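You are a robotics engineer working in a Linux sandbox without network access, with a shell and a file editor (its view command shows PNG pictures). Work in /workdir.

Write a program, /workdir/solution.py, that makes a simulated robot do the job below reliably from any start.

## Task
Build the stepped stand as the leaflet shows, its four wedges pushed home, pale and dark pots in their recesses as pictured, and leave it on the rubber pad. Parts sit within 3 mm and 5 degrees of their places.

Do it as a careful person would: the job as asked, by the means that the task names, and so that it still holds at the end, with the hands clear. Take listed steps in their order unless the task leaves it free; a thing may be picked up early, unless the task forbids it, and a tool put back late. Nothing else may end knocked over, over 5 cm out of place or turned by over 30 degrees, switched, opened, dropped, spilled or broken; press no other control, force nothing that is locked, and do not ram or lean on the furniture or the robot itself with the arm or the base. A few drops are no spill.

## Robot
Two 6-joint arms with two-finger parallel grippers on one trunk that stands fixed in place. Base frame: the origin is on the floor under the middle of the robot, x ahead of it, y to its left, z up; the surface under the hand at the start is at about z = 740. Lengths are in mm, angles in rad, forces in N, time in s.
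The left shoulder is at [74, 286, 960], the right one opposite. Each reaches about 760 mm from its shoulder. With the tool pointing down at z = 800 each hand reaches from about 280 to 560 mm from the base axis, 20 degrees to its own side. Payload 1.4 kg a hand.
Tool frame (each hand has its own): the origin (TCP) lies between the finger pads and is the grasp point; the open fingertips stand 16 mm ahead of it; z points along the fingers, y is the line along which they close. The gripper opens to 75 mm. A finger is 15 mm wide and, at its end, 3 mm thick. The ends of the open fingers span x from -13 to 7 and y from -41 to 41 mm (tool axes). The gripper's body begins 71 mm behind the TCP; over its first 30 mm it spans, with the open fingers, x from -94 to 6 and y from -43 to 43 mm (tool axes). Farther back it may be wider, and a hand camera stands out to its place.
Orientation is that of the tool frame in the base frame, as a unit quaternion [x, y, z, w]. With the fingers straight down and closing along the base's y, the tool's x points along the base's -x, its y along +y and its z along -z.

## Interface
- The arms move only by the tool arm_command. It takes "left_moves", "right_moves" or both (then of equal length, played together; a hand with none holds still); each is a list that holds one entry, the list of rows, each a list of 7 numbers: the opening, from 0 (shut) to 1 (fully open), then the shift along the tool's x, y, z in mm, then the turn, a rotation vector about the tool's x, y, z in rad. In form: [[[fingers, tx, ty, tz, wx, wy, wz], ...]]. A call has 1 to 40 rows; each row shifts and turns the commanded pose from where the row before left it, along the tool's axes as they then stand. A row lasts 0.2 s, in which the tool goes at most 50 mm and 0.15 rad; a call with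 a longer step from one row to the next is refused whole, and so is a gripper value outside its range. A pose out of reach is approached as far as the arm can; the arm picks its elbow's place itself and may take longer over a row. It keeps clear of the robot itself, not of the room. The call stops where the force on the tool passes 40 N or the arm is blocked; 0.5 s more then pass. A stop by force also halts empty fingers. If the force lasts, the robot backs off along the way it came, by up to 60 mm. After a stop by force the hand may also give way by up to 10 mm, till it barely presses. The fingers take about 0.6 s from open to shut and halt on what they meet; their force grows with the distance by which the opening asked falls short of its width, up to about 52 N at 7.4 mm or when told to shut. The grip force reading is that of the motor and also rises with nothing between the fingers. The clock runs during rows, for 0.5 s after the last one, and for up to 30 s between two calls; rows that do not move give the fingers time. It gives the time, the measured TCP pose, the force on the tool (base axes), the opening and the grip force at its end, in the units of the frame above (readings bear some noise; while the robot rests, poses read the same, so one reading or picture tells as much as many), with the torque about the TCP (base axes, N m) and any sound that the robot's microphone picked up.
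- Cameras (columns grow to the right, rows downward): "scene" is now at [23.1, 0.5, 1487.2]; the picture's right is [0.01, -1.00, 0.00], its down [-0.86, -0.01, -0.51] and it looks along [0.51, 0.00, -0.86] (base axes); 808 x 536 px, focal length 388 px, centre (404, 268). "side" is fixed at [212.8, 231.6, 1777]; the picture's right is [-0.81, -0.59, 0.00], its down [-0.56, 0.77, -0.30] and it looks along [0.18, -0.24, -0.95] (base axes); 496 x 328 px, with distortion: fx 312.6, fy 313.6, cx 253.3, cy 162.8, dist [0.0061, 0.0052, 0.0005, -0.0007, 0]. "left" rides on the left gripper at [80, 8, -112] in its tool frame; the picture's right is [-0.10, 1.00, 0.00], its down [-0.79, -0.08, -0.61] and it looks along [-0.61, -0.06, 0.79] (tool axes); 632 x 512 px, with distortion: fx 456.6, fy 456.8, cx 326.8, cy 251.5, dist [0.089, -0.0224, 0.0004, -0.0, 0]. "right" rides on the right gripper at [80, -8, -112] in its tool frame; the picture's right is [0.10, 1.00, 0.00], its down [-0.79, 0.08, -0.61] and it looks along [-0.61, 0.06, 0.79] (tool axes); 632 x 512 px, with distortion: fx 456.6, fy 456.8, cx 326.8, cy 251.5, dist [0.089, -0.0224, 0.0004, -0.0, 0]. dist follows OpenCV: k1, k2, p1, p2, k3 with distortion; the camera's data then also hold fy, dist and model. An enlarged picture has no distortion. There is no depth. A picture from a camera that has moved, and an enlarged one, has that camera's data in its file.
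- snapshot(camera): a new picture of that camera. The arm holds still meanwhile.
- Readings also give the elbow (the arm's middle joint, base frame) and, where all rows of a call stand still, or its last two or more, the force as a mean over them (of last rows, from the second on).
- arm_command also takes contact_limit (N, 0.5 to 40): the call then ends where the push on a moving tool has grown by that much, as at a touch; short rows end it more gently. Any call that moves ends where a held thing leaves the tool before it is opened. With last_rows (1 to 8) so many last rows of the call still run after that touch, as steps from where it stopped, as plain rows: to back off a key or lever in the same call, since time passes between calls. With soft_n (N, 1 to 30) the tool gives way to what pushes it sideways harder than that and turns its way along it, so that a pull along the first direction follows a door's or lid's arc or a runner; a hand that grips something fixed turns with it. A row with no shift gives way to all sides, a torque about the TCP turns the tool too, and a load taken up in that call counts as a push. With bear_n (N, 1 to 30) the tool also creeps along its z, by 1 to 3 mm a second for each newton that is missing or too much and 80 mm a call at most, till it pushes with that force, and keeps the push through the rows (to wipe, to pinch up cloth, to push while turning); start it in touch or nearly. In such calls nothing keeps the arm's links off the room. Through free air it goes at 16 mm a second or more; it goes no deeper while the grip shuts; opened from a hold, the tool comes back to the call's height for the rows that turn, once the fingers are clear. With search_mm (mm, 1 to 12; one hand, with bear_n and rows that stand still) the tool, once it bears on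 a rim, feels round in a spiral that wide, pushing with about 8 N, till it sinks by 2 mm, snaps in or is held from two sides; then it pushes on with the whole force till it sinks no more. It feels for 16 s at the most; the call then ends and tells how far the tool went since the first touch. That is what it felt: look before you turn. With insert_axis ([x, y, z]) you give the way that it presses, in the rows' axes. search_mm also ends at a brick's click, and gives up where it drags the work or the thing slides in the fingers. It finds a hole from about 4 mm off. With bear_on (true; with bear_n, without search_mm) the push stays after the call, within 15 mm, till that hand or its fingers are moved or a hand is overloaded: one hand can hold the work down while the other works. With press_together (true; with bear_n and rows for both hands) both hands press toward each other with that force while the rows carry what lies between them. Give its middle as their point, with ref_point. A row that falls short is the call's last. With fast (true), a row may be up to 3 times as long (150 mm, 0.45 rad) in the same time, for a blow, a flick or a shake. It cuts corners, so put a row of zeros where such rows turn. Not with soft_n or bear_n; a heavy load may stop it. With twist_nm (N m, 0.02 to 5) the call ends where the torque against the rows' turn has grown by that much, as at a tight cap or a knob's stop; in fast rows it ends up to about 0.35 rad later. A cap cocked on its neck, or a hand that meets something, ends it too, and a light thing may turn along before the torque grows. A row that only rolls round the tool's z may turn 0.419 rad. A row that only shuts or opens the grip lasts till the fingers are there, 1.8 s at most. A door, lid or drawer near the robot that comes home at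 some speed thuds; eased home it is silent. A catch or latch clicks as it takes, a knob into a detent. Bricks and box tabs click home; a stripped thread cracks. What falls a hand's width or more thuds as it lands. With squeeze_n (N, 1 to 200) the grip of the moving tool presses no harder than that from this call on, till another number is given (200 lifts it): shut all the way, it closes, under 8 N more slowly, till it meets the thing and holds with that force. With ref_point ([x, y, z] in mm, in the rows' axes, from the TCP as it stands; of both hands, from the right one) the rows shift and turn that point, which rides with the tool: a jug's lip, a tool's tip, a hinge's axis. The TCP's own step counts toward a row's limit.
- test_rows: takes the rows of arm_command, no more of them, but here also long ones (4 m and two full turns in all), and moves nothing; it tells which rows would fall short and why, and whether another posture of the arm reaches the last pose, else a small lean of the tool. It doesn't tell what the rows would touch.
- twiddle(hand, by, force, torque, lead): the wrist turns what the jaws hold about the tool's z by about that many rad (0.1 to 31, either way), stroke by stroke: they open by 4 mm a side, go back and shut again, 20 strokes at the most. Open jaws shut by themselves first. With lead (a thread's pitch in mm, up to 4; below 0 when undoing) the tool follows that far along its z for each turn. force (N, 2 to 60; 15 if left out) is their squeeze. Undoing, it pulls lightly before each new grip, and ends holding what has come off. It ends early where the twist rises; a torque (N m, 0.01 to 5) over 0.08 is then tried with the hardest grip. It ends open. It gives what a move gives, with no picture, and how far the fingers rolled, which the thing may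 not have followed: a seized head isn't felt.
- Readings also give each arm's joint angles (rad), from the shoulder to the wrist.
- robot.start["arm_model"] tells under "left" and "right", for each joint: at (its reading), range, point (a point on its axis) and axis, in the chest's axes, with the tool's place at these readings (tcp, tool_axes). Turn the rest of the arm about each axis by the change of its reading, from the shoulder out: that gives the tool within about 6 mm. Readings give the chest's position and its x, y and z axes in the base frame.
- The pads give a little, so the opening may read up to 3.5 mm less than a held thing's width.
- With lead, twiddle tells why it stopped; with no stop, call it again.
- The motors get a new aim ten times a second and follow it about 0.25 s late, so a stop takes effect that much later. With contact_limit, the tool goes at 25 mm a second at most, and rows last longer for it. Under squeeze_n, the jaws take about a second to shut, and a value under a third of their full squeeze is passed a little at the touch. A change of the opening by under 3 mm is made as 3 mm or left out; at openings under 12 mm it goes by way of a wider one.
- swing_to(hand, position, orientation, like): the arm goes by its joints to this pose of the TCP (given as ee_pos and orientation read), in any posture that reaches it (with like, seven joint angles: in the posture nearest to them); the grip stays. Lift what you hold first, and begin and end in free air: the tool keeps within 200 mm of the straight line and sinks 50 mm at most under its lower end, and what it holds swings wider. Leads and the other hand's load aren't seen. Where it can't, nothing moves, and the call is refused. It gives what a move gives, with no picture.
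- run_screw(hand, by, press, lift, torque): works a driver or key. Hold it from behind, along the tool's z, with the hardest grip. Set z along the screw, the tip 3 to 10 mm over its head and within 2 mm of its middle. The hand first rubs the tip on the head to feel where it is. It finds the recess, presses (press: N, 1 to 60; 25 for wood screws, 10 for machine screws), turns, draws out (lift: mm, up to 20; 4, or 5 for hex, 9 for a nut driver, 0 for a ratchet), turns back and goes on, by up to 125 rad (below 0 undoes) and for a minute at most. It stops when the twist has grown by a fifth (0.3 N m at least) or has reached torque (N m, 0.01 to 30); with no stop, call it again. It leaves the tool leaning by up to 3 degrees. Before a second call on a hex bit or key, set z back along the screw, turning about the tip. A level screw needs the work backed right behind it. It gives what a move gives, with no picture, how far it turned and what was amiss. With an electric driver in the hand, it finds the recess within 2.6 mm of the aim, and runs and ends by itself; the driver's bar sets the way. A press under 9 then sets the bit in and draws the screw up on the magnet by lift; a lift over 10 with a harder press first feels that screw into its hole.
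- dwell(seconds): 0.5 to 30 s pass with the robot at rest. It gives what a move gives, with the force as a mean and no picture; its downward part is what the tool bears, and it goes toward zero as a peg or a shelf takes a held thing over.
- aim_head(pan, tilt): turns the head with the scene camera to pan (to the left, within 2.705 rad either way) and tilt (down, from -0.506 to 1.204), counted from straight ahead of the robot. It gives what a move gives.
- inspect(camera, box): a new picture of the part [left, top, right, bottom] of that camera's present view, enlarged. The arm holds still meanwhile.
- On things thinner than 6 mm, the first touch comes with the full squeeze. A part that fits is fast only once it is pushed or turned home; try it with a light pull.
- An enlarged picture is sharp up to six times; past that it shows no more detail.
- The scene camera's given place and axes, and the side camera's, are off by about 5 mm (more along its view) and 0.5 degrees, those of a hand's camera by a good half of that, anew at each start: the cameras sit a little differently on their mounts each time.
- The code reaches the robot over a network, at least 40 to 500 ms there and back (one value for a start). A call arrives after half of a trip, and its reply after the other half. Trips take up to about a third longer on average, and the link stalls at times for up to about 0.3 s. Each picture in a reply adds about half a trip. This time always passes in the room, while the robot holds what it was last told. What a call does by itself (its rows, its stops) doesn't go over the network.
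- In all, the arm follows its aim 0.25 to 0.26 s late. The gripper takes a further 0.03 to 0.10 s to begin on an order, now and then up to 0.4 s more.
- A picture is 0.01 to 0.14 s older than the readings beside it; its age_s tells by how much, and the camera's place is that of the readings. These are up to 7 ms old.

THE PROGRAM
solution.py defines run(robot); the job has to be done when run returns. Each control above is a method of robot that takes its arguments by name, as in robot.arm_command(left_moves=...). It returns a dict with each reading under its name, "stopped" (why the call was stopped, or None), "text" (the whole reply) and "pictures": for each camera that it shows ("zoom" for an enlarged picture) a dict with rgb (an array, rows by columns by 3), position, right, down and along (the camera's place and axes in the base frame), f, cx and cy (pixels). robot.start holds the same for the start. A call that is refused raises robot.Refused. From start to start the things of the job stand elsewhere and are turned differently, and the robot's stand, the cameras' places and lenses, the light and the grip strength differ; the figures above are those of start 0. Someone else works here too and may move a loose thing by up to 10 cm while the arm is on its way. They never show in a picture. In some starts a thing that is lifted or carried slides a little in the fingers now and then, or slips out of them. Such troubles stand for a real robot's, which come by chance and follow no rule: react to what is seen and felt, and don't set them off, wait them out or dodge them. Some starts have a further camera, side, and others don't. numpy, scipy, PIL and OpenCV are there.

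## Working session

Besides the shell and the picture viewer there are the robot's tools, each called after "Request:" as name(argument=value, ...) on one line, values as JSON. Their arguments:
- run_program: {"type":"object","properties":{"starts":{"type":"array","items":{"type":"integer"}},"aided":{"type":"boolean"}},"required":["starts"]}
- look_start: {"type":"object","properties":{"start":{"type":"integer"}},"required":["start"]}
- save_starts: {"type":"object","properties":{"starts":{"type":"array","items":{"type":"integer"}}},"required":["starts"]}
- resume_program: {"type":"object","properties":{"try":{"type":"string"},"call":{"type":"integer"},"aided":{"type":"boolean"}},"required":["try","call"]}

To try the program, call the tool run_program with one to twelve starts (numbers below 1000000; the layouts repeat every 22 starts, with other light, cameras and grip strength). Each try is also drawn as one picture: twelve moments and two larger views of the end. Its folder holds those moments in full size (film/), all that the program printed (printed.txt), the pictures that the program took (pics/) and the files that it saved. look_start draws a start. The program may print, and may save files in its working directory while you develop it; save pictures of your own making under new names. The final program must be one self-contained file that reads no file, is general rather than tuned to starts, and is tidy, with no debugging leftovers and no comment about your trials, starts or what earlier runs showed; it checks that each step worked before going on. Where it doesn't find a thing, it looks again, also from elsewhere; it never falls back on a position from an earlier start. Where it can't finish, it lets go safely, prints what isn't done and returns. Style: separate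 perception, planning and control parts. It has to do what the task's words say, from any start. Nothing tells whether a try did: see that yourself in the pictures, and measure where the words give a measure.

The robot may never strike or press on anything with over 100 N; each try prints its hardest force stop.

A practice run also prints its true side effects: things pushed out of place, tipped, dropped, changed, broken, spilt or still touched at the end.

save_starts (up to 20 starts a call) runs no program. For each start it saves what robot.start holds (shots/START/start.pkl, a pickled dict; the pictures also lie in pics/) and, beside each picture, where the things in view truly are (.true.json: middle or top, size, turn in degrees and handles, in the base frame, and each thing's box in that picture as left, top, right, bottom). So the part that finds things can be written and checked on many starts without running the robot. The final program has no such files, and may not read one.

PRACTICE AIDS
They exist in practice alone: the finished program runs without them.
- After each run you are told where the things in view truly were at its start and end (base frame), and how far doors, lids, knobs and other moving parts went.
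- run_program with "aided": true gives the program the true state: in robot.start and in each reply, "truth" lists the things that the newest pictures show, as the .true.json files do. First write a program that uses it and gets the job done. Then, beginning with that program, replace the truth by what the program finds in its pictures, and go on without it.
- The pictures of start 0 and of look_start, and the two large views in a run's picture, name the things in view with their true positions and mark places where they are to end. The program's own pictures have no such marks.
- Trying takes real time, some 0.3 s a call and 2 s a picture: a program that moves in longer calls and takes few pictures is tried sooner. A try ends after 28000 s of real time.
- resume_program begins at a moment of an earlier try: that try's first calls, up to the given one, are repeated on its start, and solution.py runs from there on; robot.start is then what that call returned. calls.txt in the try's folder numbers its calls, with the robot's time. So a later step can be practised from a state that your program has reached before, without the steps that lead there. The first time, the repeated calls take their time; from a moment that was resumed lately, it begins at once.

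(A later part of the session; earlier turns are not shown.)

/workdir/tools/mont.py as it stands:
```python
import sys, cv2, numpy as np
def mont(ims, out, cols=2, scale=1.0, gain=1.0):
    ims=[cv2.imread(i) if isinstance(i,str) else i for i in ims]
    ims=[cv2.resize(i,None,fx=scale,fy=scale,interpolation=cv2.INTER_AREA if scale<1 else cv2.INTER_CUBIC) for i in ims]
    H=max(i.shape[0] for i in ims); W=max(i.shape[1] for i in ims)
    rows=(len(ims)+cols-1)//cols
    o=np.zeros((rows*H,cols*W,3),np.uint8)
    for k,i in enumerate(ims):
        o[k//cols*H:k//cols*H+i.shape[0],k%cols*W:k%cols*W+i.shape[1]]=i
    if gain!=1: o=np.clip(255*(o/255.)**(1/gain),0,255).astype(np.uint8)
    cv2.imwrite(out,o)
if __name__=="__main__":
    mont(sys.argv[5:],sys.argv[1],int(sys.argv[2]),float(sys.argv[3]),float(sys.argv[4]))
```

Request:
run_program(starts=[0,1,2,3,4,7,8,9,10,13], aided=true)

```text
start 0: the program ran to its end; ended at 1114 s after 649 calls; force stops 0; side effects: none; picture: runs/037_start0/film.png
truly, at the start (base frame, mm): rubber pad top [415.0, 0.0, 744.0], turned -90.0 degrees; stepped side board middle [399.0, -179.0, 847.0], turned 0.0 degrees; stepped side board middle [399.0, -231.0, 847.0], turned 0.0 degrees; tenoned stretcher middle [567.0, 265.0, 746.0], turned -90.0 degrees; tenoned stretcher middle [631.0, 211.0, 746.0], turned -91.0 degrees; wedge middle [570.0, -259.0, 765.0], turned 0.0 degrees; wedge middle [570.0, -293.0, 765.0], turned 0.0 degrees; wedge middle [570.0, -361.0, 765.0], turned 0.0 degrees; step shelf middle [316.0, 274.0, 745.0], turned -95.0 degrees; pale little pot middle [301.0, -360.0, 768.0], turned 123.0 degrees; dark little pot middle [572.0, -185.0, 768.0], turned -32.0 degrees; step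 shelf middle [403.0, 262.0, 745.0], turned -90.0 degrees; dark little pot middle [383.0, -283.0, 768.0], turned 42.0 degrees; pale little pot middle [461.0, -361.0, 768.0], turned -78.0 degrees; step shelf middle [491.0, 262.0, 745.0], turned -90.0 degrees; pale little pot middle [483.0, -289.0, 768.0], turned 7.0 degrees
truly, at the end (base frame, mm): stepped side board middle [405.0, -103.0, 846.0], turned 0.0 degrees; stepped side board middle [405.0, 69.0, 846.0], turned 0.0 degrees; tenoned stretcher middle [465.0, -17.0, 772.0], turned -90.0 degrees; tenoned stretcher middle [341.0, -17.0, 772.0], turned -90.0 degrees; wedge middle [341.0, 83.0, 780.0], turned -89.0 degrees; wedge middle [465.0, -117.0, 779.0], turned -90.0 degrees; wedge middle [465.0, 83.0, 779.0], turned -89.0 degrees; step shelf middle [392.0, -17.0, 839.0], turned -90.0 degrees; pale little pot middle [301.0, -360.0, 768.0], turned 123.0 degrees; dark little pot middle [572.0, -185.0, 768.0], turned -32.0 degrees; step shelf middle [454.0, -17.0, 871.0], turned -90.0 degrees; dark little pot middle [383.0, -283.0, 768.0], turned 42.0 degrees; pale little pot middle [461.0, -361.0, 768.0], turned -78.0 degrees; step shelf middle [331.0, -17.0, 807.0], turned -90.0 degrees; pale little pot middle [483.0, -289.0, 768.0], turned 7.0 degrees; dark little pot middle [639.0, -292.0, 768.0], turned 177.0 degrees
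648 step 16 <run_path>.Trouble: the sign can't be brought to its place

start 1: the program ran to its end; ended at 511 s after 297 calls; force stops 0; side effects: none; picture: runs/037_start1/film.png
truly, at the start (base frame, mm): rubber pad top [415.0, -50.0, 744.0], turned -90.0 degrees; stepped side board middle [400.0, -229.0, 847.0], turned 0.0 degrees; stepped side board middle [400.0, -281.0, 847.0], turned 0.0 degrees; tenoned stretcher middle [571.0, 219.0, 746.0], turned -87.0 degrees; tenoned stretcher middle [628.0, 194.0, 746.0], turned -89.0 degrees; wedge middle [570.0, -309.0, 765.0], turned 0.0 degrees; wedge middle [570.0, -343.0, 765.0], turned 0.0 degrees; wedge middle [570.0, -377.0, 765.0], turned 0.0 degrees; wedge middle [570.0, -411.0, 765.0], turned 0.0 degrees; step shelf middle [313.0, 216.0, 745.0], turned -94.0 degrees; pale little pot middle [297.0, -336.0, 768.0], turned -102.0 degrees; dark little pot middle [330.0, -440.0, 768.0], turned -151.0 degrees; step shelf middle [403.0, 212.0, 745.0], turned -90.0 degrees; dark little pot middle [424.0, -422.0, 768.0], turned 95.0 degrees; pale little pot middle [587.0, -215.0, 768.0], turned -46.0 degrees; step shelf middle [500.0, 237.0, 745.0], turned -92.0 degrees
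truly, at the end (base frame, mm): rubber pad top [415.0, -50.0, 744.0], turned -90.0 degrees; stepped side board middle [405.0, -154.0, 846.0], turned 1.0 degrees; stepped side board middle [402.0, 18.0, 846.0], turned 1.0 degrees; tenoned stretcher middle [463.0, -68.0, 772.0], turned -89.0 degrees; tenoned stretcher middle [339.0, -69.0, 772.0], turned -89.0 degrees; wedge middle [570.0, -309.0, 765.0], turned 0.0 degrees; wedge middle [570.0, -343.0, 765.0], turned 0.0 degrees; wedge middle [570.0, -377.0, 765.0], turned 0.0 degrees; wedge middle [570.0, -411.0, 765.0], turned 0.0 degrees; step shelf middle [313.0, 216.0, 745.0], turned -94.0 degrees; pale little pot middle [297.0, -336.0, 768.0], turned -102.0 degrees; dark little pot middle [330.0, -440.0, 768.0], turned -151.0 degrees; step shelf middle [403.0, 212.0, 745.0], turned -90.0 degrees; dark little pot middle [424.0, -422.0, 768.0], turned 95.0 degrees; pale little pot middle [587.0, -215.0, 768.0], turned -46.0 degrees; step shelf middle [500.0, 237.0, 745.0], turned -92.0 degrees
296 step 9 <run_path>.Trouble: parts keep going astray

start 2: the program ran to its end; ended at 44 s after 31 calls; force stops 0; side effects: none; picture: runs/037_start2/film.png
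truly, at the start (base frame, mm): rubber pad top [415.0, -50.0, 744.0], turned -90.0 degrees; stepped side board middle [399.0, -229.0, 847.0], turned 0.0 degrees; stepped side board middle [399.0, -281.0, 847.0], turned 0.0 degrees; tenoned stretcher middle [574.0, 221.0, 746.0], turned -88.0 degrees; tenoned stretcher middle [629.0, 215.0, 746.0], turned -90.0 degrees; wedge middle [570.0, -309.0, 765.0], turned 0.0 degrees; wedge middle [570.0, -343.0, 765.0], turned 0.0 degrees; wedge middle [570.0, -411.0, 765.0], turned 0.0 degrees; step shelf middle [305.0, 221.0, 745.0], turned -93.0 degrees; pale little pot middle [590.0, -215.0, 768.0], turned -18.0 degrees; dark little pot middle [302.0, -388.0, 768.0], turned -105.0 degrees; step shelf middle [407.0, 222.0, 745.0], turned -94.0 degrees; dark little pot middle [380.0, -382.0, 768.0], turned -25.0 degrees; pale little pot middle [413.0, -465.0, 768.0], turned 93.0 degrees; step shelf middle [491.0, 212.0, 745.0], turned -90.0 degrees; pale little pot middle [472.0, -375.0, 768.0], turned 95.0 degrees
truly, at the end (base frame, mm): rubber pad top [415.0, -50.0, 744.0], turned -90.0 degrees; stepped side board middle [399.0, -229.0, 847.0], turned 0.0 degrees; stepped side board middle [399.0, -281.0, 847.0], turned 0.0 degrees; tenoned stretcher middle [574.0, 221.0, 746.0], turned -88.0 degrees; tenoned stretcher middle [629.0, 215.0, 746.0], turned -90.0 degrees; wedge middle [570.0, -309.0, 765.0], turned 0.0 degrees; wedge middle [570.0, -377.0, 765.0], turned 0.0 degrees; wedge middle [570.0, -411.0, 765.0], turned 0.0 degrees; step shelf middle [305.0, 221.0, 745.0], turned -93.0 degrees; pale little pot middle [590.0, -215.0, 768.0], turned -18.0 degrees; dark little pot middle [302.0, -388.0, 768.0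], turned -105.0 degrees; step shelf middle [407.0, 222.0, 745.0], turned -94.0 degrees; dark little pot middle [380.0, -382.0, 768.0], turned -25.0 degrees; pale little pot middle [413.0, -465.0, 768.0], turned 93.0 degrees; step shelf middle [491.0, 212.0, 745.0], turned -90.0 degrees; pale little pot middle [472.0, -375.0, 768.0], turned 95.0 degrees
30 step 0 IndexError: list index out of range

start 3: the program ran to its end; ended at 373 s after 250 calls; force stops 3, the hardest at 50 N; side effects: stand wedge is still touched; picture: runs/037_start3/film.png
truly, at the start (base frame, mm): rubber pad top [315.0, -100.0, 744.0], turned -90.0 degrees; stepped side board middle [300.0, -279.0, 847.0], turned 0.0 degrees; stepped side board middle [300.0, -331.0, 847.0], turned 0.0 degrees; tenoned stretcher middle [468.0, 171.0, 746.0], turned -89.0 degrees; tenoned stretcher middle [570.0, 92.0, 746.0], turned -90.0 degrees; wedge middle [470.0, -359.0, 765.0], turned 0.0 degrees; wedge middle [470.0, -393.0, 765.0], turned 0.0 degrees; wedge middle [470.0, -427.0, 765.0], turned 0.0 degrees; wedge middle [470.0, -461.0, 765.0], turned 0.0 degrees; step shelf middle [210.0, 168.0, 745.0], turned -89.0 degrees; pale little pot middle [278.0, -419.0, 768.0], turned -81.0 degrees; dark little pot middle [204.0, -498.0, 768.0], turned 30.0 degrees; step shelf middle [303.0, 163.0, 745.0], turned -94.0 degrees; dark little pot middle [383.0, -411.0, 768.0], turned 62.0 degrees; pale little pot middle [380.0, -508.0, 768.0], turned 32.0 degrees; step shelf middle [391.0, 162.0, 745.0], turned -90.0 degrees
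truly, at the end (base frame, mm): rubber pad top [315.0, -100.0, 744.0], turned -90.0 degrees; stepped side board middle [311.0, -228.0, 847.0], turned 7.0 degrees; stepped side board middle [304.0, -28.0, 846.0], turned 0.0 degrees; tenoned stretcher middle [366.0, -124.0, 773.0], turned -88.0 degrees; tenoned stretcher middle [243.0, -141.0, 772.0], turned -88.0 degrees; wedge middle [246.0, -217.0, 799.0], turned 90.0 degrees; wedge middle [470.0, -393.0, 765.0], turned 0.0 degrees; wedge middle [470.0, -427.0, 765.0], turned 0.0 degrees; wedge middle [470.0, -461.0, 765.0], turned 0.0 degrees; step shelf middle [210.0, 168.0, 745.0], turned -89.0 degrees; pale little pot middle [278.0, -419.0, 768.0], turned -81.0 degrees; dark little pot middle [204.0, -498.0, 768.0], turned 30.0 degrees; step shelf middle [303.0, 163.0, 745.0], turned -94.0 degrees; dark little pot middle [383.0, -411.0, 768.0], turned 62.0 degrees; pale little pot middle [380.0, -508.0, 768.0], turned 32.0 degrees; step shelf middle [391.0, 162.0, 745.0], turned -90.0 degrees
249 step 9 <run_path>.Trouble: the wedge can't be made out in the hand

start 4: the program ran to its end; ended at 452 s after 285 calls; force stops 0; side effects: none; picture: runs/037_start4/film.png
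truly, at the start (base frame, mm): rubber pad top [415.0, 0.0, 744.0], turned -90.0 degrees; stepped side board middle [399.0, -179.0, 847.0], turned 0.0 degrees; stepped side board middle [399.0, -231.0, 847.0], turned 0.0 degrees; tenoned stretcher middle [576.0, 254.0, 746.0], turned -89.0 degrees; tenoned stretcher middle [626.0, 274.0, 746.0], turned -90.0 degrees; wedge middle [570.0, -259.0, 765.0], turned 0.0 degrees; wedge middle [570.0, -293.0, 765.0], turned 0.0 degrees; wedge middle [570.0, -327.0, 765.0], turned 0.0 degrees; wedge middle [570.0, -361.0, 765.0], turned 0.0 degrees; step shelf middle [313.0, 268.0, 745.0], turned -90.0 degrees; pale little pot middle [377.0, -361.0, 768.0], turned 75.0 degrees; dark little pot middle [287.0, -316.0, 768.0], turned 53.0 degrees; step shelf middle [409.0, 265.0, 745.0], turned -93.0 degrees; dark little pot middle [582.0, -157.0, 768.0], turned -27.0 degrees; pale little pot middle [710.0, -237.0, 768.0], turned -124.0 degrees; step shelf middle [498.0, 277.0, 745.0], turned -89.0 degrees
truly, at the end (base frame, mm): rubber pad top [415.0, 0.0, 744.0], turned -90.0 degrees; stepped side board middle [404.0, -104.0, 846.0], turned 0.0 degrees; stepped side board middle [404.0, 69.0, 846.0], turned 0.0 degrees; tenoned stretcher middle [463.0, -18.0, 772.0], turned -90.0 degrees; tenoned stretcher middle [339.0, -18.0, 772.0], turned -90.0 degrees; wedge middle [570.0, -259.0, 765.0], turned 0.0 degrees; wedge middle [570.0, -293.0, 765.0], turned 0.0 degrees; wedge middle [570.0, -327.0, 765.0], turned 0.0 degrees; wedge middle [570.0, -361.0, 765.0], turned 0.0 degrees; step shelf middle [313.0, 268.0, 745.0], turned -90.0 degrees; pale little pot middle [377.0, -361.0, 768.0], turned 75.0 degrees; dark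 little pot middle [287.0, -316.0, 768.0], turned 53.0 degrees; step shelf middle [409.0, 265.0, 745.0], turned -93.0 degrees; dark little pot middle [582.0, -157.0, 768.0], turned -27.0 degrees; pale little pot middle [710.0, -237.0, 768.0], turned -124.0 degrees; step shelf middle [498.0, 277.0, 745.0], turned -89.0 degrees
284 step 9 <run_path>.Trouble: the wedge can't be brought to its place

start 7: the program ran to its end; ended at 43 s after 31 calls; force stops 0; side effects: none; picture: runs/037_start7/film.png
truly, at the start (base frame, mm): rubber pad top [415.0, 0.0, 744.0], turned -90.0 degrees; stepped side board middle [399.0, -179.0, 847.0], turned 0.0 degrees; stepped side board middle [399.0, -231.0, 847.0], turned 0.0 degrees; tenoned stretcher middle [567.0, 265.0, 746.0], turned -90.0 degrees; tenoned stretcher middle [621.0, 272.0, 746.0], turned -93.0 degrees; wedge middle [570.0, -259.0, 765.0], turned 0.0 degrees; wedge middle [570.0, -293.0, 765.0], turned 0.0 degrees; wedge middle [570.0, -327.0, 765.0], turned 0.0 degrees; wedge middle [570.0, -361.0, 765.0], turned 0.0 degrees; step shelf middle [315.0, 262.0, 745.0], turned -90.0 degrees; pale little pot middle [307.0, -285.0, 768.0], turned -104.0 degrees; dark little pot middle [319.0, -389.0, 768.0], turned -15.0 degrees; step shelf middle [403.0, 262.0, 745.0], turned -90.0 degrees; dark little pot middle [389.0, -309.0, 768.0], turned -79.0 degrees; pale little pot middle [571.0, -187.0, 768.0], turned 27.0 degrees; step shelf middle [485.0, 274.0, 745.0], turned -94.0 degrees
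truly, at the end (base frame, mm): rubber pad top [415.0, 0.0, 744.0], turned -90.0 degrees; stepped side board middle [399.0, -179.0, 847.0], turned 0.0 degrees; stepped side board middle [399.0, -231.0, 847.0], turned 0.0 degrees; tenoned stretcher middle [567.0, 265.0, 746.0], turned -90.0 degrees; tenoned stretcher middle [621.0, 272.0, 746.0], turned -93.0 degrees; wedge middle [570.0, -259.0, 765.0], turned 0.0 degrees; wedge middle [570.0, -293.0, 765.0], turned 0.0 degrees; wedge middle [570.0, -327.0, 765.0], turned 0.0 degrees; wedge middle [570.0, -361.0, 765.0], turned 0.0 degrees; step shelf middle [315.0, 262.0, 745.0], turned -90.0 degrees; pale little pot middle [307.0, -285.0, 768.0], turned -104.0 degrees; dark little pot middle [319.0, -389.0, 768.0], turned -15.0 degrees; step shelf middle [403.0, 262.0, 745.0], turned -90.0 degrees; dark little pot middle [389.0, -309.0, 768.0], turned -79.0 degrees; pale little pot middle [571.0, -187.0, 768.0], turned 27.0 degrees; step shelf middle [485.0, 274.0, 745.0], turned -94.0 degrees
30 step 0 IndexError: list index out of range

start 8: the program ran to its end; ended at 44 s after 31 calls; force stops 0; side effects: none; picture: runs/037_start8/film.png
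truly, at the start (base frame, mm): rubber pad top [415.0, 0.0, 744.0], turned -90.0 degrees; stepped side board middle [399.0, -179.0, 847.0], turned 0.0 degrees; stepped side board middle [399.0, -231.0, 847.0], turned 0.0 degrees; tenoned stretcher middle [569.0, 252.0, 746.0], turned -88.0 degrees; tenoned stretcher middle [629.0, 254.0, 746.0], turned -90.0 degrees; wedge middle [570.0, -259.0, 765.0], turned 0.0 degrees; wedge middle [570.0, -293.0, 765.0], turned 0.0 degrees; wedge middle [570.0, -327.0, 765.0], turned 0.0 degrees; wedge middle [570.0, -361.0, 765.0], turned 0.0 degrees; step shelf middle [314.0, 260.0, 745.0], turned -90.0 degrees; pale little pot middle [323.0, -298.0, 768.0], turned 44.0 degrees; dark little pot middle [317.0, -396.0, 768.0], turned -92.0 degrees; step shelf middle [414.0, 266.0, 745.0], turned -90.0 degrees; dark little pot middle [429.0, -301.0, 768.0], turned -67.0 degrees; pale little pot middle [394.0, -383.0, 768.0], turned -77.0 degrees; step shelf middle [498.0, 261.0, 745.0], turned -88.0 degrees
truly, at the end (base frame, mm): rubber pad top [415.0, 0.0, 744.0], turned -90.0 degrees; stepped side board middle [399.0, -179.0, 847.0], turned 0.0 degrees; stepped side board middle [399.0, -231.0, 847.0], turned 0.0 degrees; tenoned stretcher middle [569.0, 252.0, 746.0], turned -88.0 degrees; tenoned stretcher middle [629.0, 254.0, 746.0], turned -90.0 degrees; wedge middle [570.0, -259.0, 765.0], turned 0.0 degrees; wedge middle [570.0, -293.0, 765.0], turned 0.0 degrees; wedge middle [570.0, -327.0, 765.0], turned 0.0 degrees; wedge middle [570.0, -361.0, 765.0], turned 0.0 degrees; step shelf middle [314.0, 260.0, 745.0], turned -90.0 degrees; pale little pot middle [323.0, -298.0, 768.0], turned 44.0 degrees; dark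 little pot middle [317.0, -396.0, 768.0], turned -92.0 degrees; step shelf middle [414.0, 266.0, 745.0], turned -90.0 degrees; dark little pot middle [429.0, -301.0, 768.0], turned -67.0 degrees; pale little pot middle [394.0, -383.0, 768.0], turned -77.0 degrees; step shelf middle [498.0, 261.0, 745.0], turned -88.0 degrees
30 step 0 IndexError: list index out of range

start 9: the program ran to its end; ended at 58 s after 31 calls; force stops 0; side effects: none; picture: runs/037_start9/film.png
truly, at the start (base frame, mm): rubber pad top [365.0, -50.0, 744.0], turned -90.0 degrees; stepped side board middle [350.0, -229.0, 847.0], turned 0.0 degrees; stepped side board middle [350.0, -281.0, 847.0], turned 0.0 degrees; tenoned stretcher middle [518.0, 220.0, 746.0], turned -89.0 degrees; tenoned stretcher middle [587.0, 159.0, 746.0], turned -87.0 degrees; wedge middle [520.0, -309.0, 765.0], turned 0.0 degrees; wedge middle [520.0, -343.0, 765.0], turned 0.0 degrees; wedge middle [520.0, -377.0, 765.0], turned 0.0 degrees; wedge middle [520.0, -411.0, 765.0], turned 0.0 degrees; step shelf middle [277.0, 212.0, 745.0], turned -90.0 degrees; pale little pot middle [331.0, -331.0, 768.0], turned -9.0 degrees; dark little pot middle [239.0, -341.0, 768.0], turned -83.0 degrees; step shelf middle [358.0, 210.0, 745.0], turned -87.0 degrees; dark little pot middle [587.0, -359.0, 768.0], turned -89.0 degrees; pale little pot middle [408.0, -434.0, 768.0], turned 117.0 degrees; step shelf middle [442.0, 223.0, 745.0], turned -89.0 degrees
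truly, at the end (base frame, mm): rubber pad top [365.0, -50.0, 744.0], turned -90.0 degrees; stepped side board middle [350.0, -229.0, 847.0], turned 0.0 degrees; stepped side board middle [350.0, -281.0, 847.0], turned 0.0 degrees; tenoned stretcher middle [518.0, 220.0, 746.0], turned -89.0 degrees; tenoned stretcher middle [587.0, 159.0, 746.0], turned -87.0 degrees; wedge middle [520.0, -309.0, 765.0], turned 0.0 degrees; wedge middle [520.0, -377.0, 765.0], turned 0.0 degrees; wedge middle [520.0, -411.0, 765.0], turned 0.0 degrees; step shelf middle [277.0, 212.0, 745.0], turned -90.0 degrees; pale little pot middle [331.0, -331.0, 768.0], turned -9.0 degrees; dark little pot middle [239.0, -341.0, 768.0], turned -83.0 degrees; step shelf middle [358.0, 210.0, 745.0], turned -87.0 degrees; dark little pot middle [587.0, -359.0, 768.0], turned -89.0 degrees; pale little pot middle [408.0, -434.0, 768.0], turned 117.0 degrees; step shelf middle [442.0, 223.0, 745.0], turned -89.0 degrees; pale little pot middle [562.0, -254.0, 768.0], turned -58.0 degrees
30 step 0 IndexError: list index out of range

start 10: the program ran to its end; ended at 49 s after 31 calls; force stops 0; side effects: none; picture: runs/037_start10/film.png
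truly, at the start (base frame, mm): rubber pad top [415.0, -50.0, 744.0], turned -90.0 degrees; stepped side board middle [400.0, -229.0, 847.0], turned 0.0 degrees; stepped side board middle [400.0, -281.0, 847.0], turned 0.0 degrees; tenoned stretcher middle [557.0, 102.0, 746.0], turned 89.0 degrees; tenoned stretcher middle [651.0, 254.0, 746.0], turned -87.0 degrees; wedge middle [570.0, -309.0, 765.0], turned 0.0 degrees; wedge middle [570.0, -343.0, 765.0], turned 0.0 degrees; wedge middle [570.0, -377.0, 765.0], turned 0.0 degrees; step shelf middle [323.0, 210.0, 745.0], turned -87.0 degrees; pale little pot middle [313.0, -376.0, 768.0], turned 46.0 degrees; dark little pot middle [307.0, -465.0, 768.0], turned -101.0 degrees; step shelf middle [413.0, 210.0, 745.0], turned -88.0 degrees; dark little pot middle [702.0, -420.0, 768.0], turned 166.0 degrees; pale little pot middle [395.0, -427.0, 768.0], turned -107.0 degrees; step shelf middle [494.0, 232.0, 745.0], turned -90.0 degrees; pale little pot middle [485.0, -377.0, 768.0], turned 68.0 degrees
truly, at the end (base frame, mm): rubber pad top [415.0, -50.0, 744.0], turned -90.0 degrees; stepped side board middle [400.0, -229.0, 847.0], turned 0.0 degrees; stepped side board middle [400.0, -281.0, 847.0], turned 0.0 degrees; tenoned stretcher middle [557.0, 102.0, 746.0], turned 89.0 degrees; tenoned stretcher middle [651.0, 254.0, 746.0], turned -87.0 degrees; wedge middle [570.0, -309.0, 765.0], turned 0.0 degrees; wedge middle [570.0, -343.0, 765.0], turned 0.0 degrees; wedge middle [570.0, -377.0, 765.0], turned 0.0 degrees; wedge middle [570.0, -411.0, 765.0], turned 0.0 degrees; step shelf middle [323.0, 210.0, 745.0], turned -87.0 degrees; pale little pot middle [313.0, -376.0, 768.0], turned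 46.0 degrees; dark little pot middle [307.0, -465.0, 768.0], turned -101.0 degrees; step shelf middle [413.0, 210.0, 745.0], turned -88.0 degrees; dark little pot middle [702.0, -420.0, 768.0], turned 166.0 degrees; pale little pot middle [395.0, -427.0, 768.0], turned -107.0 degrees; step shelf middle [494.0, 232.0, 745.0], turned -90.0 degrees
30 step 0 IndexError: list index out of range

start 13: the program ran to its end; ended at 1672 s after 853 calls; force stops 0; side effects: none; picture: runs/037_start13/film.png
truly, at the start (base frame, mm): rubber pad top [365.0, -100.0, 744.0], turned -90.0 degrees; stepped side board middle [350.0, -279.0, 847.0], turned 0.0 degrees; stepped side board middle [350.0, -331.0, 847.0], turned 0.0 degrees; tenoned stretcher middle [503.0, 162.0, 746.0], turned -89.0 degrees; tenoned stretcher middle [570.0, 178.0, 746.0], turned -92.0 degrees; wedge middle [520.0, -359.0, 765.0], turned 0.0 degrees; wedge middle [520.0, -393.0, 765.0], turned 0.0 degrees; wedge middle [520.0, -427.0, 765.0], turned 0.0 degrees; wedge middle [520.0, -461.0, 765.0], turned 0.0 degrees; step shelf middle [265.0, 162.0, 745.0], turned -90.0 degrees; pale little pot middle [241.0, -402.0, 768.0], turned -93.0 degrees; dark little pot middle [271.0, -483.0, 768.0], turned -88.0 degrees; step shelf middle [364.0, 166.0, 745.0], turned -92.0 degrees; dark little pot middle [387.0, -472.0, 768.0], turned -1.0 degrees; pale little pot middle [363.0, -394.0, 768.0], turned 143.0 degrees; step shelf middle [441.0, 162.0, 745.0], turned -90.0 degrees
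truly, at the end (base frame, mm): rubber pad top [365.0, -100.0, 744.0], turned -90.0 degrees; stepped side board middle [357.0, -204.0, 847.0], turned 2.0 degrees; stepped side board middle [353.0, -33.0, 846.0], turned 2.0 degrees; tenoned stretcher middle [290.0, -121.0, 772.0], turned -88.0 degrees; tenoned stretcher middle [414.0, -117.0, 772.0], turned -88.0 degrees; wedge middle [293.0, -221.0, 779.0], turned 90.0 degrees; wedge middle [287.0, -20.0, 785.0], turned -89.0 degrees; wedge middle [417.0, -217.0, 778.0], turned -88.0 degrees; wedge middle [411.0, -17.0, 781.0], turned -87.0 degrees; step shelf middle [280.0, -121.0, 809.0], turned -88.0 degrees; pale little pot middle [279.0, -82.0, 837.0], turned 2.0 degrees; dark little pot middle [340.0, -79.0, 867.0], turned 2.0 degrees; step shelf middle [342.0, -119.0, 839.0], turned -89.0 degrees; dark little pot middle [281.0, -162.0, 836.0], turned 92.0 degrees; pale little pot middle [343.0, -159.0, 867.0], turned -178.0 degrees; step shelf middle [404.0, -117.0, 871.0], turned -89.0 degrees
```

```bash
cd /workdir; python3 tools/score.py 037; for s in 2 7 9; do grep -E "fit .*(sign|stretcher|board|pad|head)" runs/037_start$s/log.txt | cut -c1-110 | sed 's/  */ /g' | awk -F'|' '{print $2}' | awk '{printf "%s %s; ", $1, $2}'; echo; done; ls runs/037_start2/pics
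```

```text
037_start0 span 172 str . . | wed 0,0,0.5 0,0,-0.5 0,0,-0.5 | she . . . | sig  | pot far far far far far far
037_start1 span 172 str . . | wed far far far far | she far far far | sig  | pot far far far far
037_start10 span 52 str far far | wed far far far far | she far far far | sig  | pot far far far far
037_start13 span 171 str . . | wed 0,-1,-0.5 -1,0,5.5 0,0,-1.5 -1,0,1.5 | she -1,-1,2.0 . . | sig  | pot -1,-2,1.5 . . .
037_start2 span 52 str far far | wed far far | she far far far | sig  | pot far far far far far far
037_start3 span 200 str -1,2,1.4 -0,-11,0.4 | wed far far far far | she far far far | sig  | pot far far far far
037_start4 span 173 str . . | wed far far far far | she far far far | sig  | pot far far far far
037_start7 span 52 str far far | wed far far far far | she far far far | sig  | pot far far far far
037_start8 span 52 str far far | wed far far far far | she far far far | sig  | pot far far far far
037_start9 span 52 str far far | wed far far far | she far far far | sig  | pot far far far far far
pad 154/0.91; head 0/0.00; head 0/0.00; board 954/0.61; board 1164/0.60; stretcher 489/0.87; stretcher 668/0.88; sign 211/0.25; sign 244/0.36; sign 244/0.32; head 0/0.00; head 0/0.00; 
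pad 154/0.96; head 0/0.00; head 0/0.00; board 769/0.71; board 1092/0.58; stretcher 616/0.89; stretcher 513/0.87; sign 220/0.26; sign 252/0.27; sign 236/0.26; head 0/0.00; head 0/0.00; 
pad 154/0.93; head 0/0.00; head 0/0.00; board 1022/0.55; board 1168/0.56; stretcher 579/0.90; stretcher 700/0.89; sign 218/0.26; head 0/0.00; head 0/0.00; 
000_left.json
000_left.png
000_right.json
000_right.png
000_scene.json
000_scene.png
000_side.json
000_side.png
007_scene.json
007_scene.png
010_left.json
010_left.png
013_left.json
013_left.png
015_left.json
015_left.png
020_right.json
020_right.png
022_right.json
022_right.png
024_right.json
024_right.png
028_scene.json
028_scene.png
029_zoom.json
029_zoom.png
030_zoom.json
030_zoom.png
031_zoom.json
031_zoom.png
032_zoom.json
032_zoom.png
033_zoom.json
033_zoom.png
034_zoom.json
034_zoom.png
035_scene.json
035_scene.png
```

```bash
cd /workdir && python3 tools/mont.py /tmp/m.png 2 0.8 1.2 runs/037_start2/pics/028_scene.png runs/037_start9/pics/028_scene.png runs/037_start2/pics/033_zoom.png runs/037_start9/pics/033_zoom.png
```

```text
[ WARN:0@0.033] global loadsave.cpp:275 findDecoder imread_('runs/037_start9/pics/028_scene.png'): can't open/read file: check file path/integrity
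Traceback (most recent call last):
  File "/workdir/tools/mont.py", line 13, in <module>
    mont(sys.argv[5:],sys.argv[1],int(sys.argv[2]),float(sys.argv[3]),float(sys.argv[4]))
    ~~~~^^^^^^^^^^^^^^^^^^^^^^^^^^^^^^^^^^^^^^^^^^^^^^^^^^^^^^^^^^^^^^^^^^^^^^^^^^^^^^^^^
  File "/workdir/tools/mont.py", line 4, in mont
    ims=[cv2.resize(i,None,fx=scale,fy=scale,interpolation=cv2.INTER_AREA if scale<1 else cv2.INTER_CUBIC) for i in ims]
         ~~~~~~~~~~^^^^^^^^^^^^^^^^^^^^^^^^^^^^^^^^^^^^^^^^^^^^^^^^^^^^^^^^^^^^^^^^^^^^^^^^^^^^^^^^^^^^^^^
cv2.error: OpenCV(4.12.0) /io/opencv/modules/imgproc/src/resize.cpp:4208: error: (-215:Assertion failed) !ssize.empty() in function 'resize'
```

View /tmp/m.png

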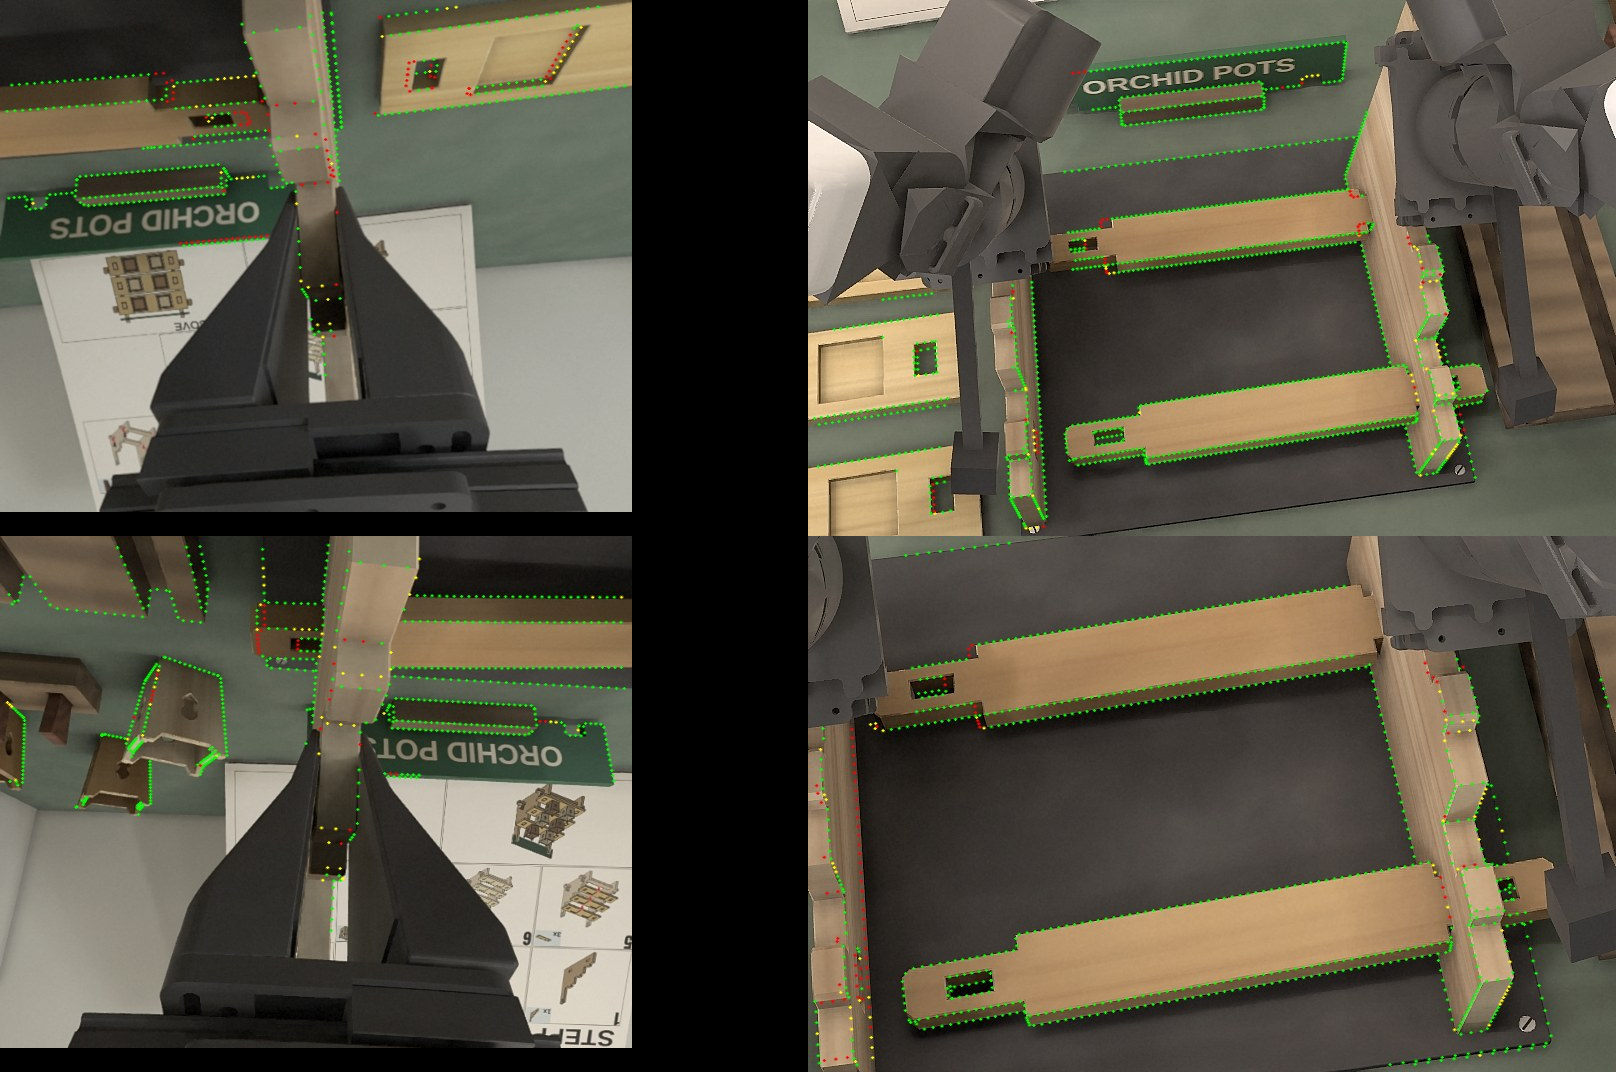

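```bash
cd /workdir && sed -i 's/^if __name__=="__main__":/if __name__=="__main__":\n    import os; os.path.exists(sys.argv[1]) and os.remove(sys.argv[1])/' tools/mont.py && python3 tools/mont.py /tmp/m.png 2 0.75 1.2 runs/037_start2/pics/028_scene.png $(ls runs/037_start9/pics/*scene.png | sed -n 3p) runs/037_start2/pics/033_zoom.png $(ls runs/037_start9/pics/*zoom.png | sed -n 5p); cat tools/scene.py | head -30; grep -E "fit .*sign " runs/037_start{0,1,3,4,13}/log.txt | grep -v hand | cut -c1-150
```

```text
from dev import *
def read_pose(r, h): return pose(r[h + "_ee_pos"], Rotation.from_quat(r[h + "_orientation"]).as_matrix())
def truth_scene(start):
    th=json.load(open('/workdir/shots/%d/pics/000_scene.true.json'%(start%22)))['things']
    P=pose(th[0]['top']); S=dict(pad=[Body('pad',PAD,P)],table=[Body('table',TABLE,P)],shelf=[],stretcher=[],board=[],pot=[],wedge=[])
    flat=spread((.5,.5,0.01),(0.01,0.01,0.5))
    for t in th[1:]:
        n=t['name']; c=np.array(t['centre']); y=np.radians(t['yaw'])
        if 'shelf' in n: S['shelf'].append(Body(n,SHELF,pose((*c[:2],740),rot(Z*(y+np.pi/2))),doubt=flat))
        if 'stretcher' in n: S['stretcher'].append(Body(n,STRETCHER,pose((*c[:2],746),rot(Z*(y+np.pi/2))),doubt=flat))
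        if 'board' in n: S['board'].append(Body(n,BOARD,pose((*c[:2],745),rot(Z*y)),doubt=spread((.5,.5,.05),(.3,.01,.2))))
        if 'pot' in n: S['pot'].append(Body(n,POT,pose((*c[:2],740),rot(Z*y)),doubt=flat))
    p=P[:3,3]
    S['wedge']=[Body('wedge',WEDGE,pose((p[0]+155,p[1]+y,745)),doubt=spread((1,.5,.05),(1,1,1))) for y in (-259,-293,-327,-361)]
    S['fix']=[Body('rack',RACK,pose((p[0]-16,p[1]-205,740))),Body('wh',WEDGE_HOLDER,pose((p[0]+155,p[1]-310,740)))]
    S['room']=sum(S.values(),[])
    return S
runs/037_start0/log.txt:[30 38s]   fit 17 0.1s 17/0.40 0/0.00 62/0.50 | sign 224/0.54 d[-5.5 -1.  -0. ] [ 0. -0. -0.]
runs/037_start0/log.txt:[30 38s]   fit 27 0.2s 103/0.56 203/0.85 149/0.80 | rack 446/0.78 d[ 0.7 -0.1 -0. ] [-0.   0.   0.1]; sign holder 40/0.14 d[ 2
runs/037_start0/log.txt:[648 1112s]   fit 319 0.1s 0/0.00 0/0.00 196/0.53 | sign 209/0.52 d[-0.5  0.2 -0. ] [ 0.  -0.  -0.2]
runs/037_start1/log.txt:[30 40s]   fit 17 0.1s 21/0.68 0/0.00 46/0.50 | sign 259/0.65 d[-5.4  1.5 -0. ] [ 0.  -0.   0.1]
runs/037_start1/log.txt:[30 40s]   fit 26 0.2s 122/0.68 201/0.84 201/0.83 | rack 540/0.79 d[ 0.7 -0.1 -0. ] [-0.   0.   0.1]; sign holder 80/0.60 d[-5
runs/037_start3/log.txt:[30 33s]   fit 17 0.1s 86/0.67 0/0.00 66/0.60 | sign 389/0.69 d[ 0.5  0.2 -0. ] [ 0.  -0.  -0.4]
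runs/037_start3/log.txt:[30 33s]   fit 27 0.2s 151/0.81 189/0.85 263/0.88 | rack 510/0.80 d[ 0.7 -0.1 -0. ] [-0.   0.   0.1]; sign holder 270/0.93 d[-
runs/037_start4/log.txt:[30 33s]   fit 17 0.1s 85/0.58 0/0.00 0/0.00 | sign 219/0.62 d[-1.  -0.2 -0. ] [-0. -0. -0.]
runs/037_start4/log.txt:[30 33s]   fit 27 0.2s 194/0.74 204/0.82 145/0.82 | rack 452/0.78 d[ 0.8 -0.1 -0. ] [-0.   0.   0.1]; sign holder 182/0.87 d[0
runs/037_start13/log.txt:[30 44s]   fit 17 0.1s 17/0.17 0/0.00 50/0.25 | sign 296/0.23 d[ 5.1 -4.4  0. ] [ 0.   0.  -0.1]
runs/037_start13/log.txt:[30 44s]   fit 18 0.1s 86/0.59 0/0.00 52/0.46 | sign 359/0.60 d[ 0.6  1.  -0. ] [ 0.  -0.  -0.1]
runs/037_start13/log.txt:[30 44s]   fit 28 0.2s 255/0.81 195/0.83 259/0.84 | rack 617/0.80 d[ 0.7 -0.2 -0. ] [-0.   0.   0.1]; sign holder 251/0.90 d[
```

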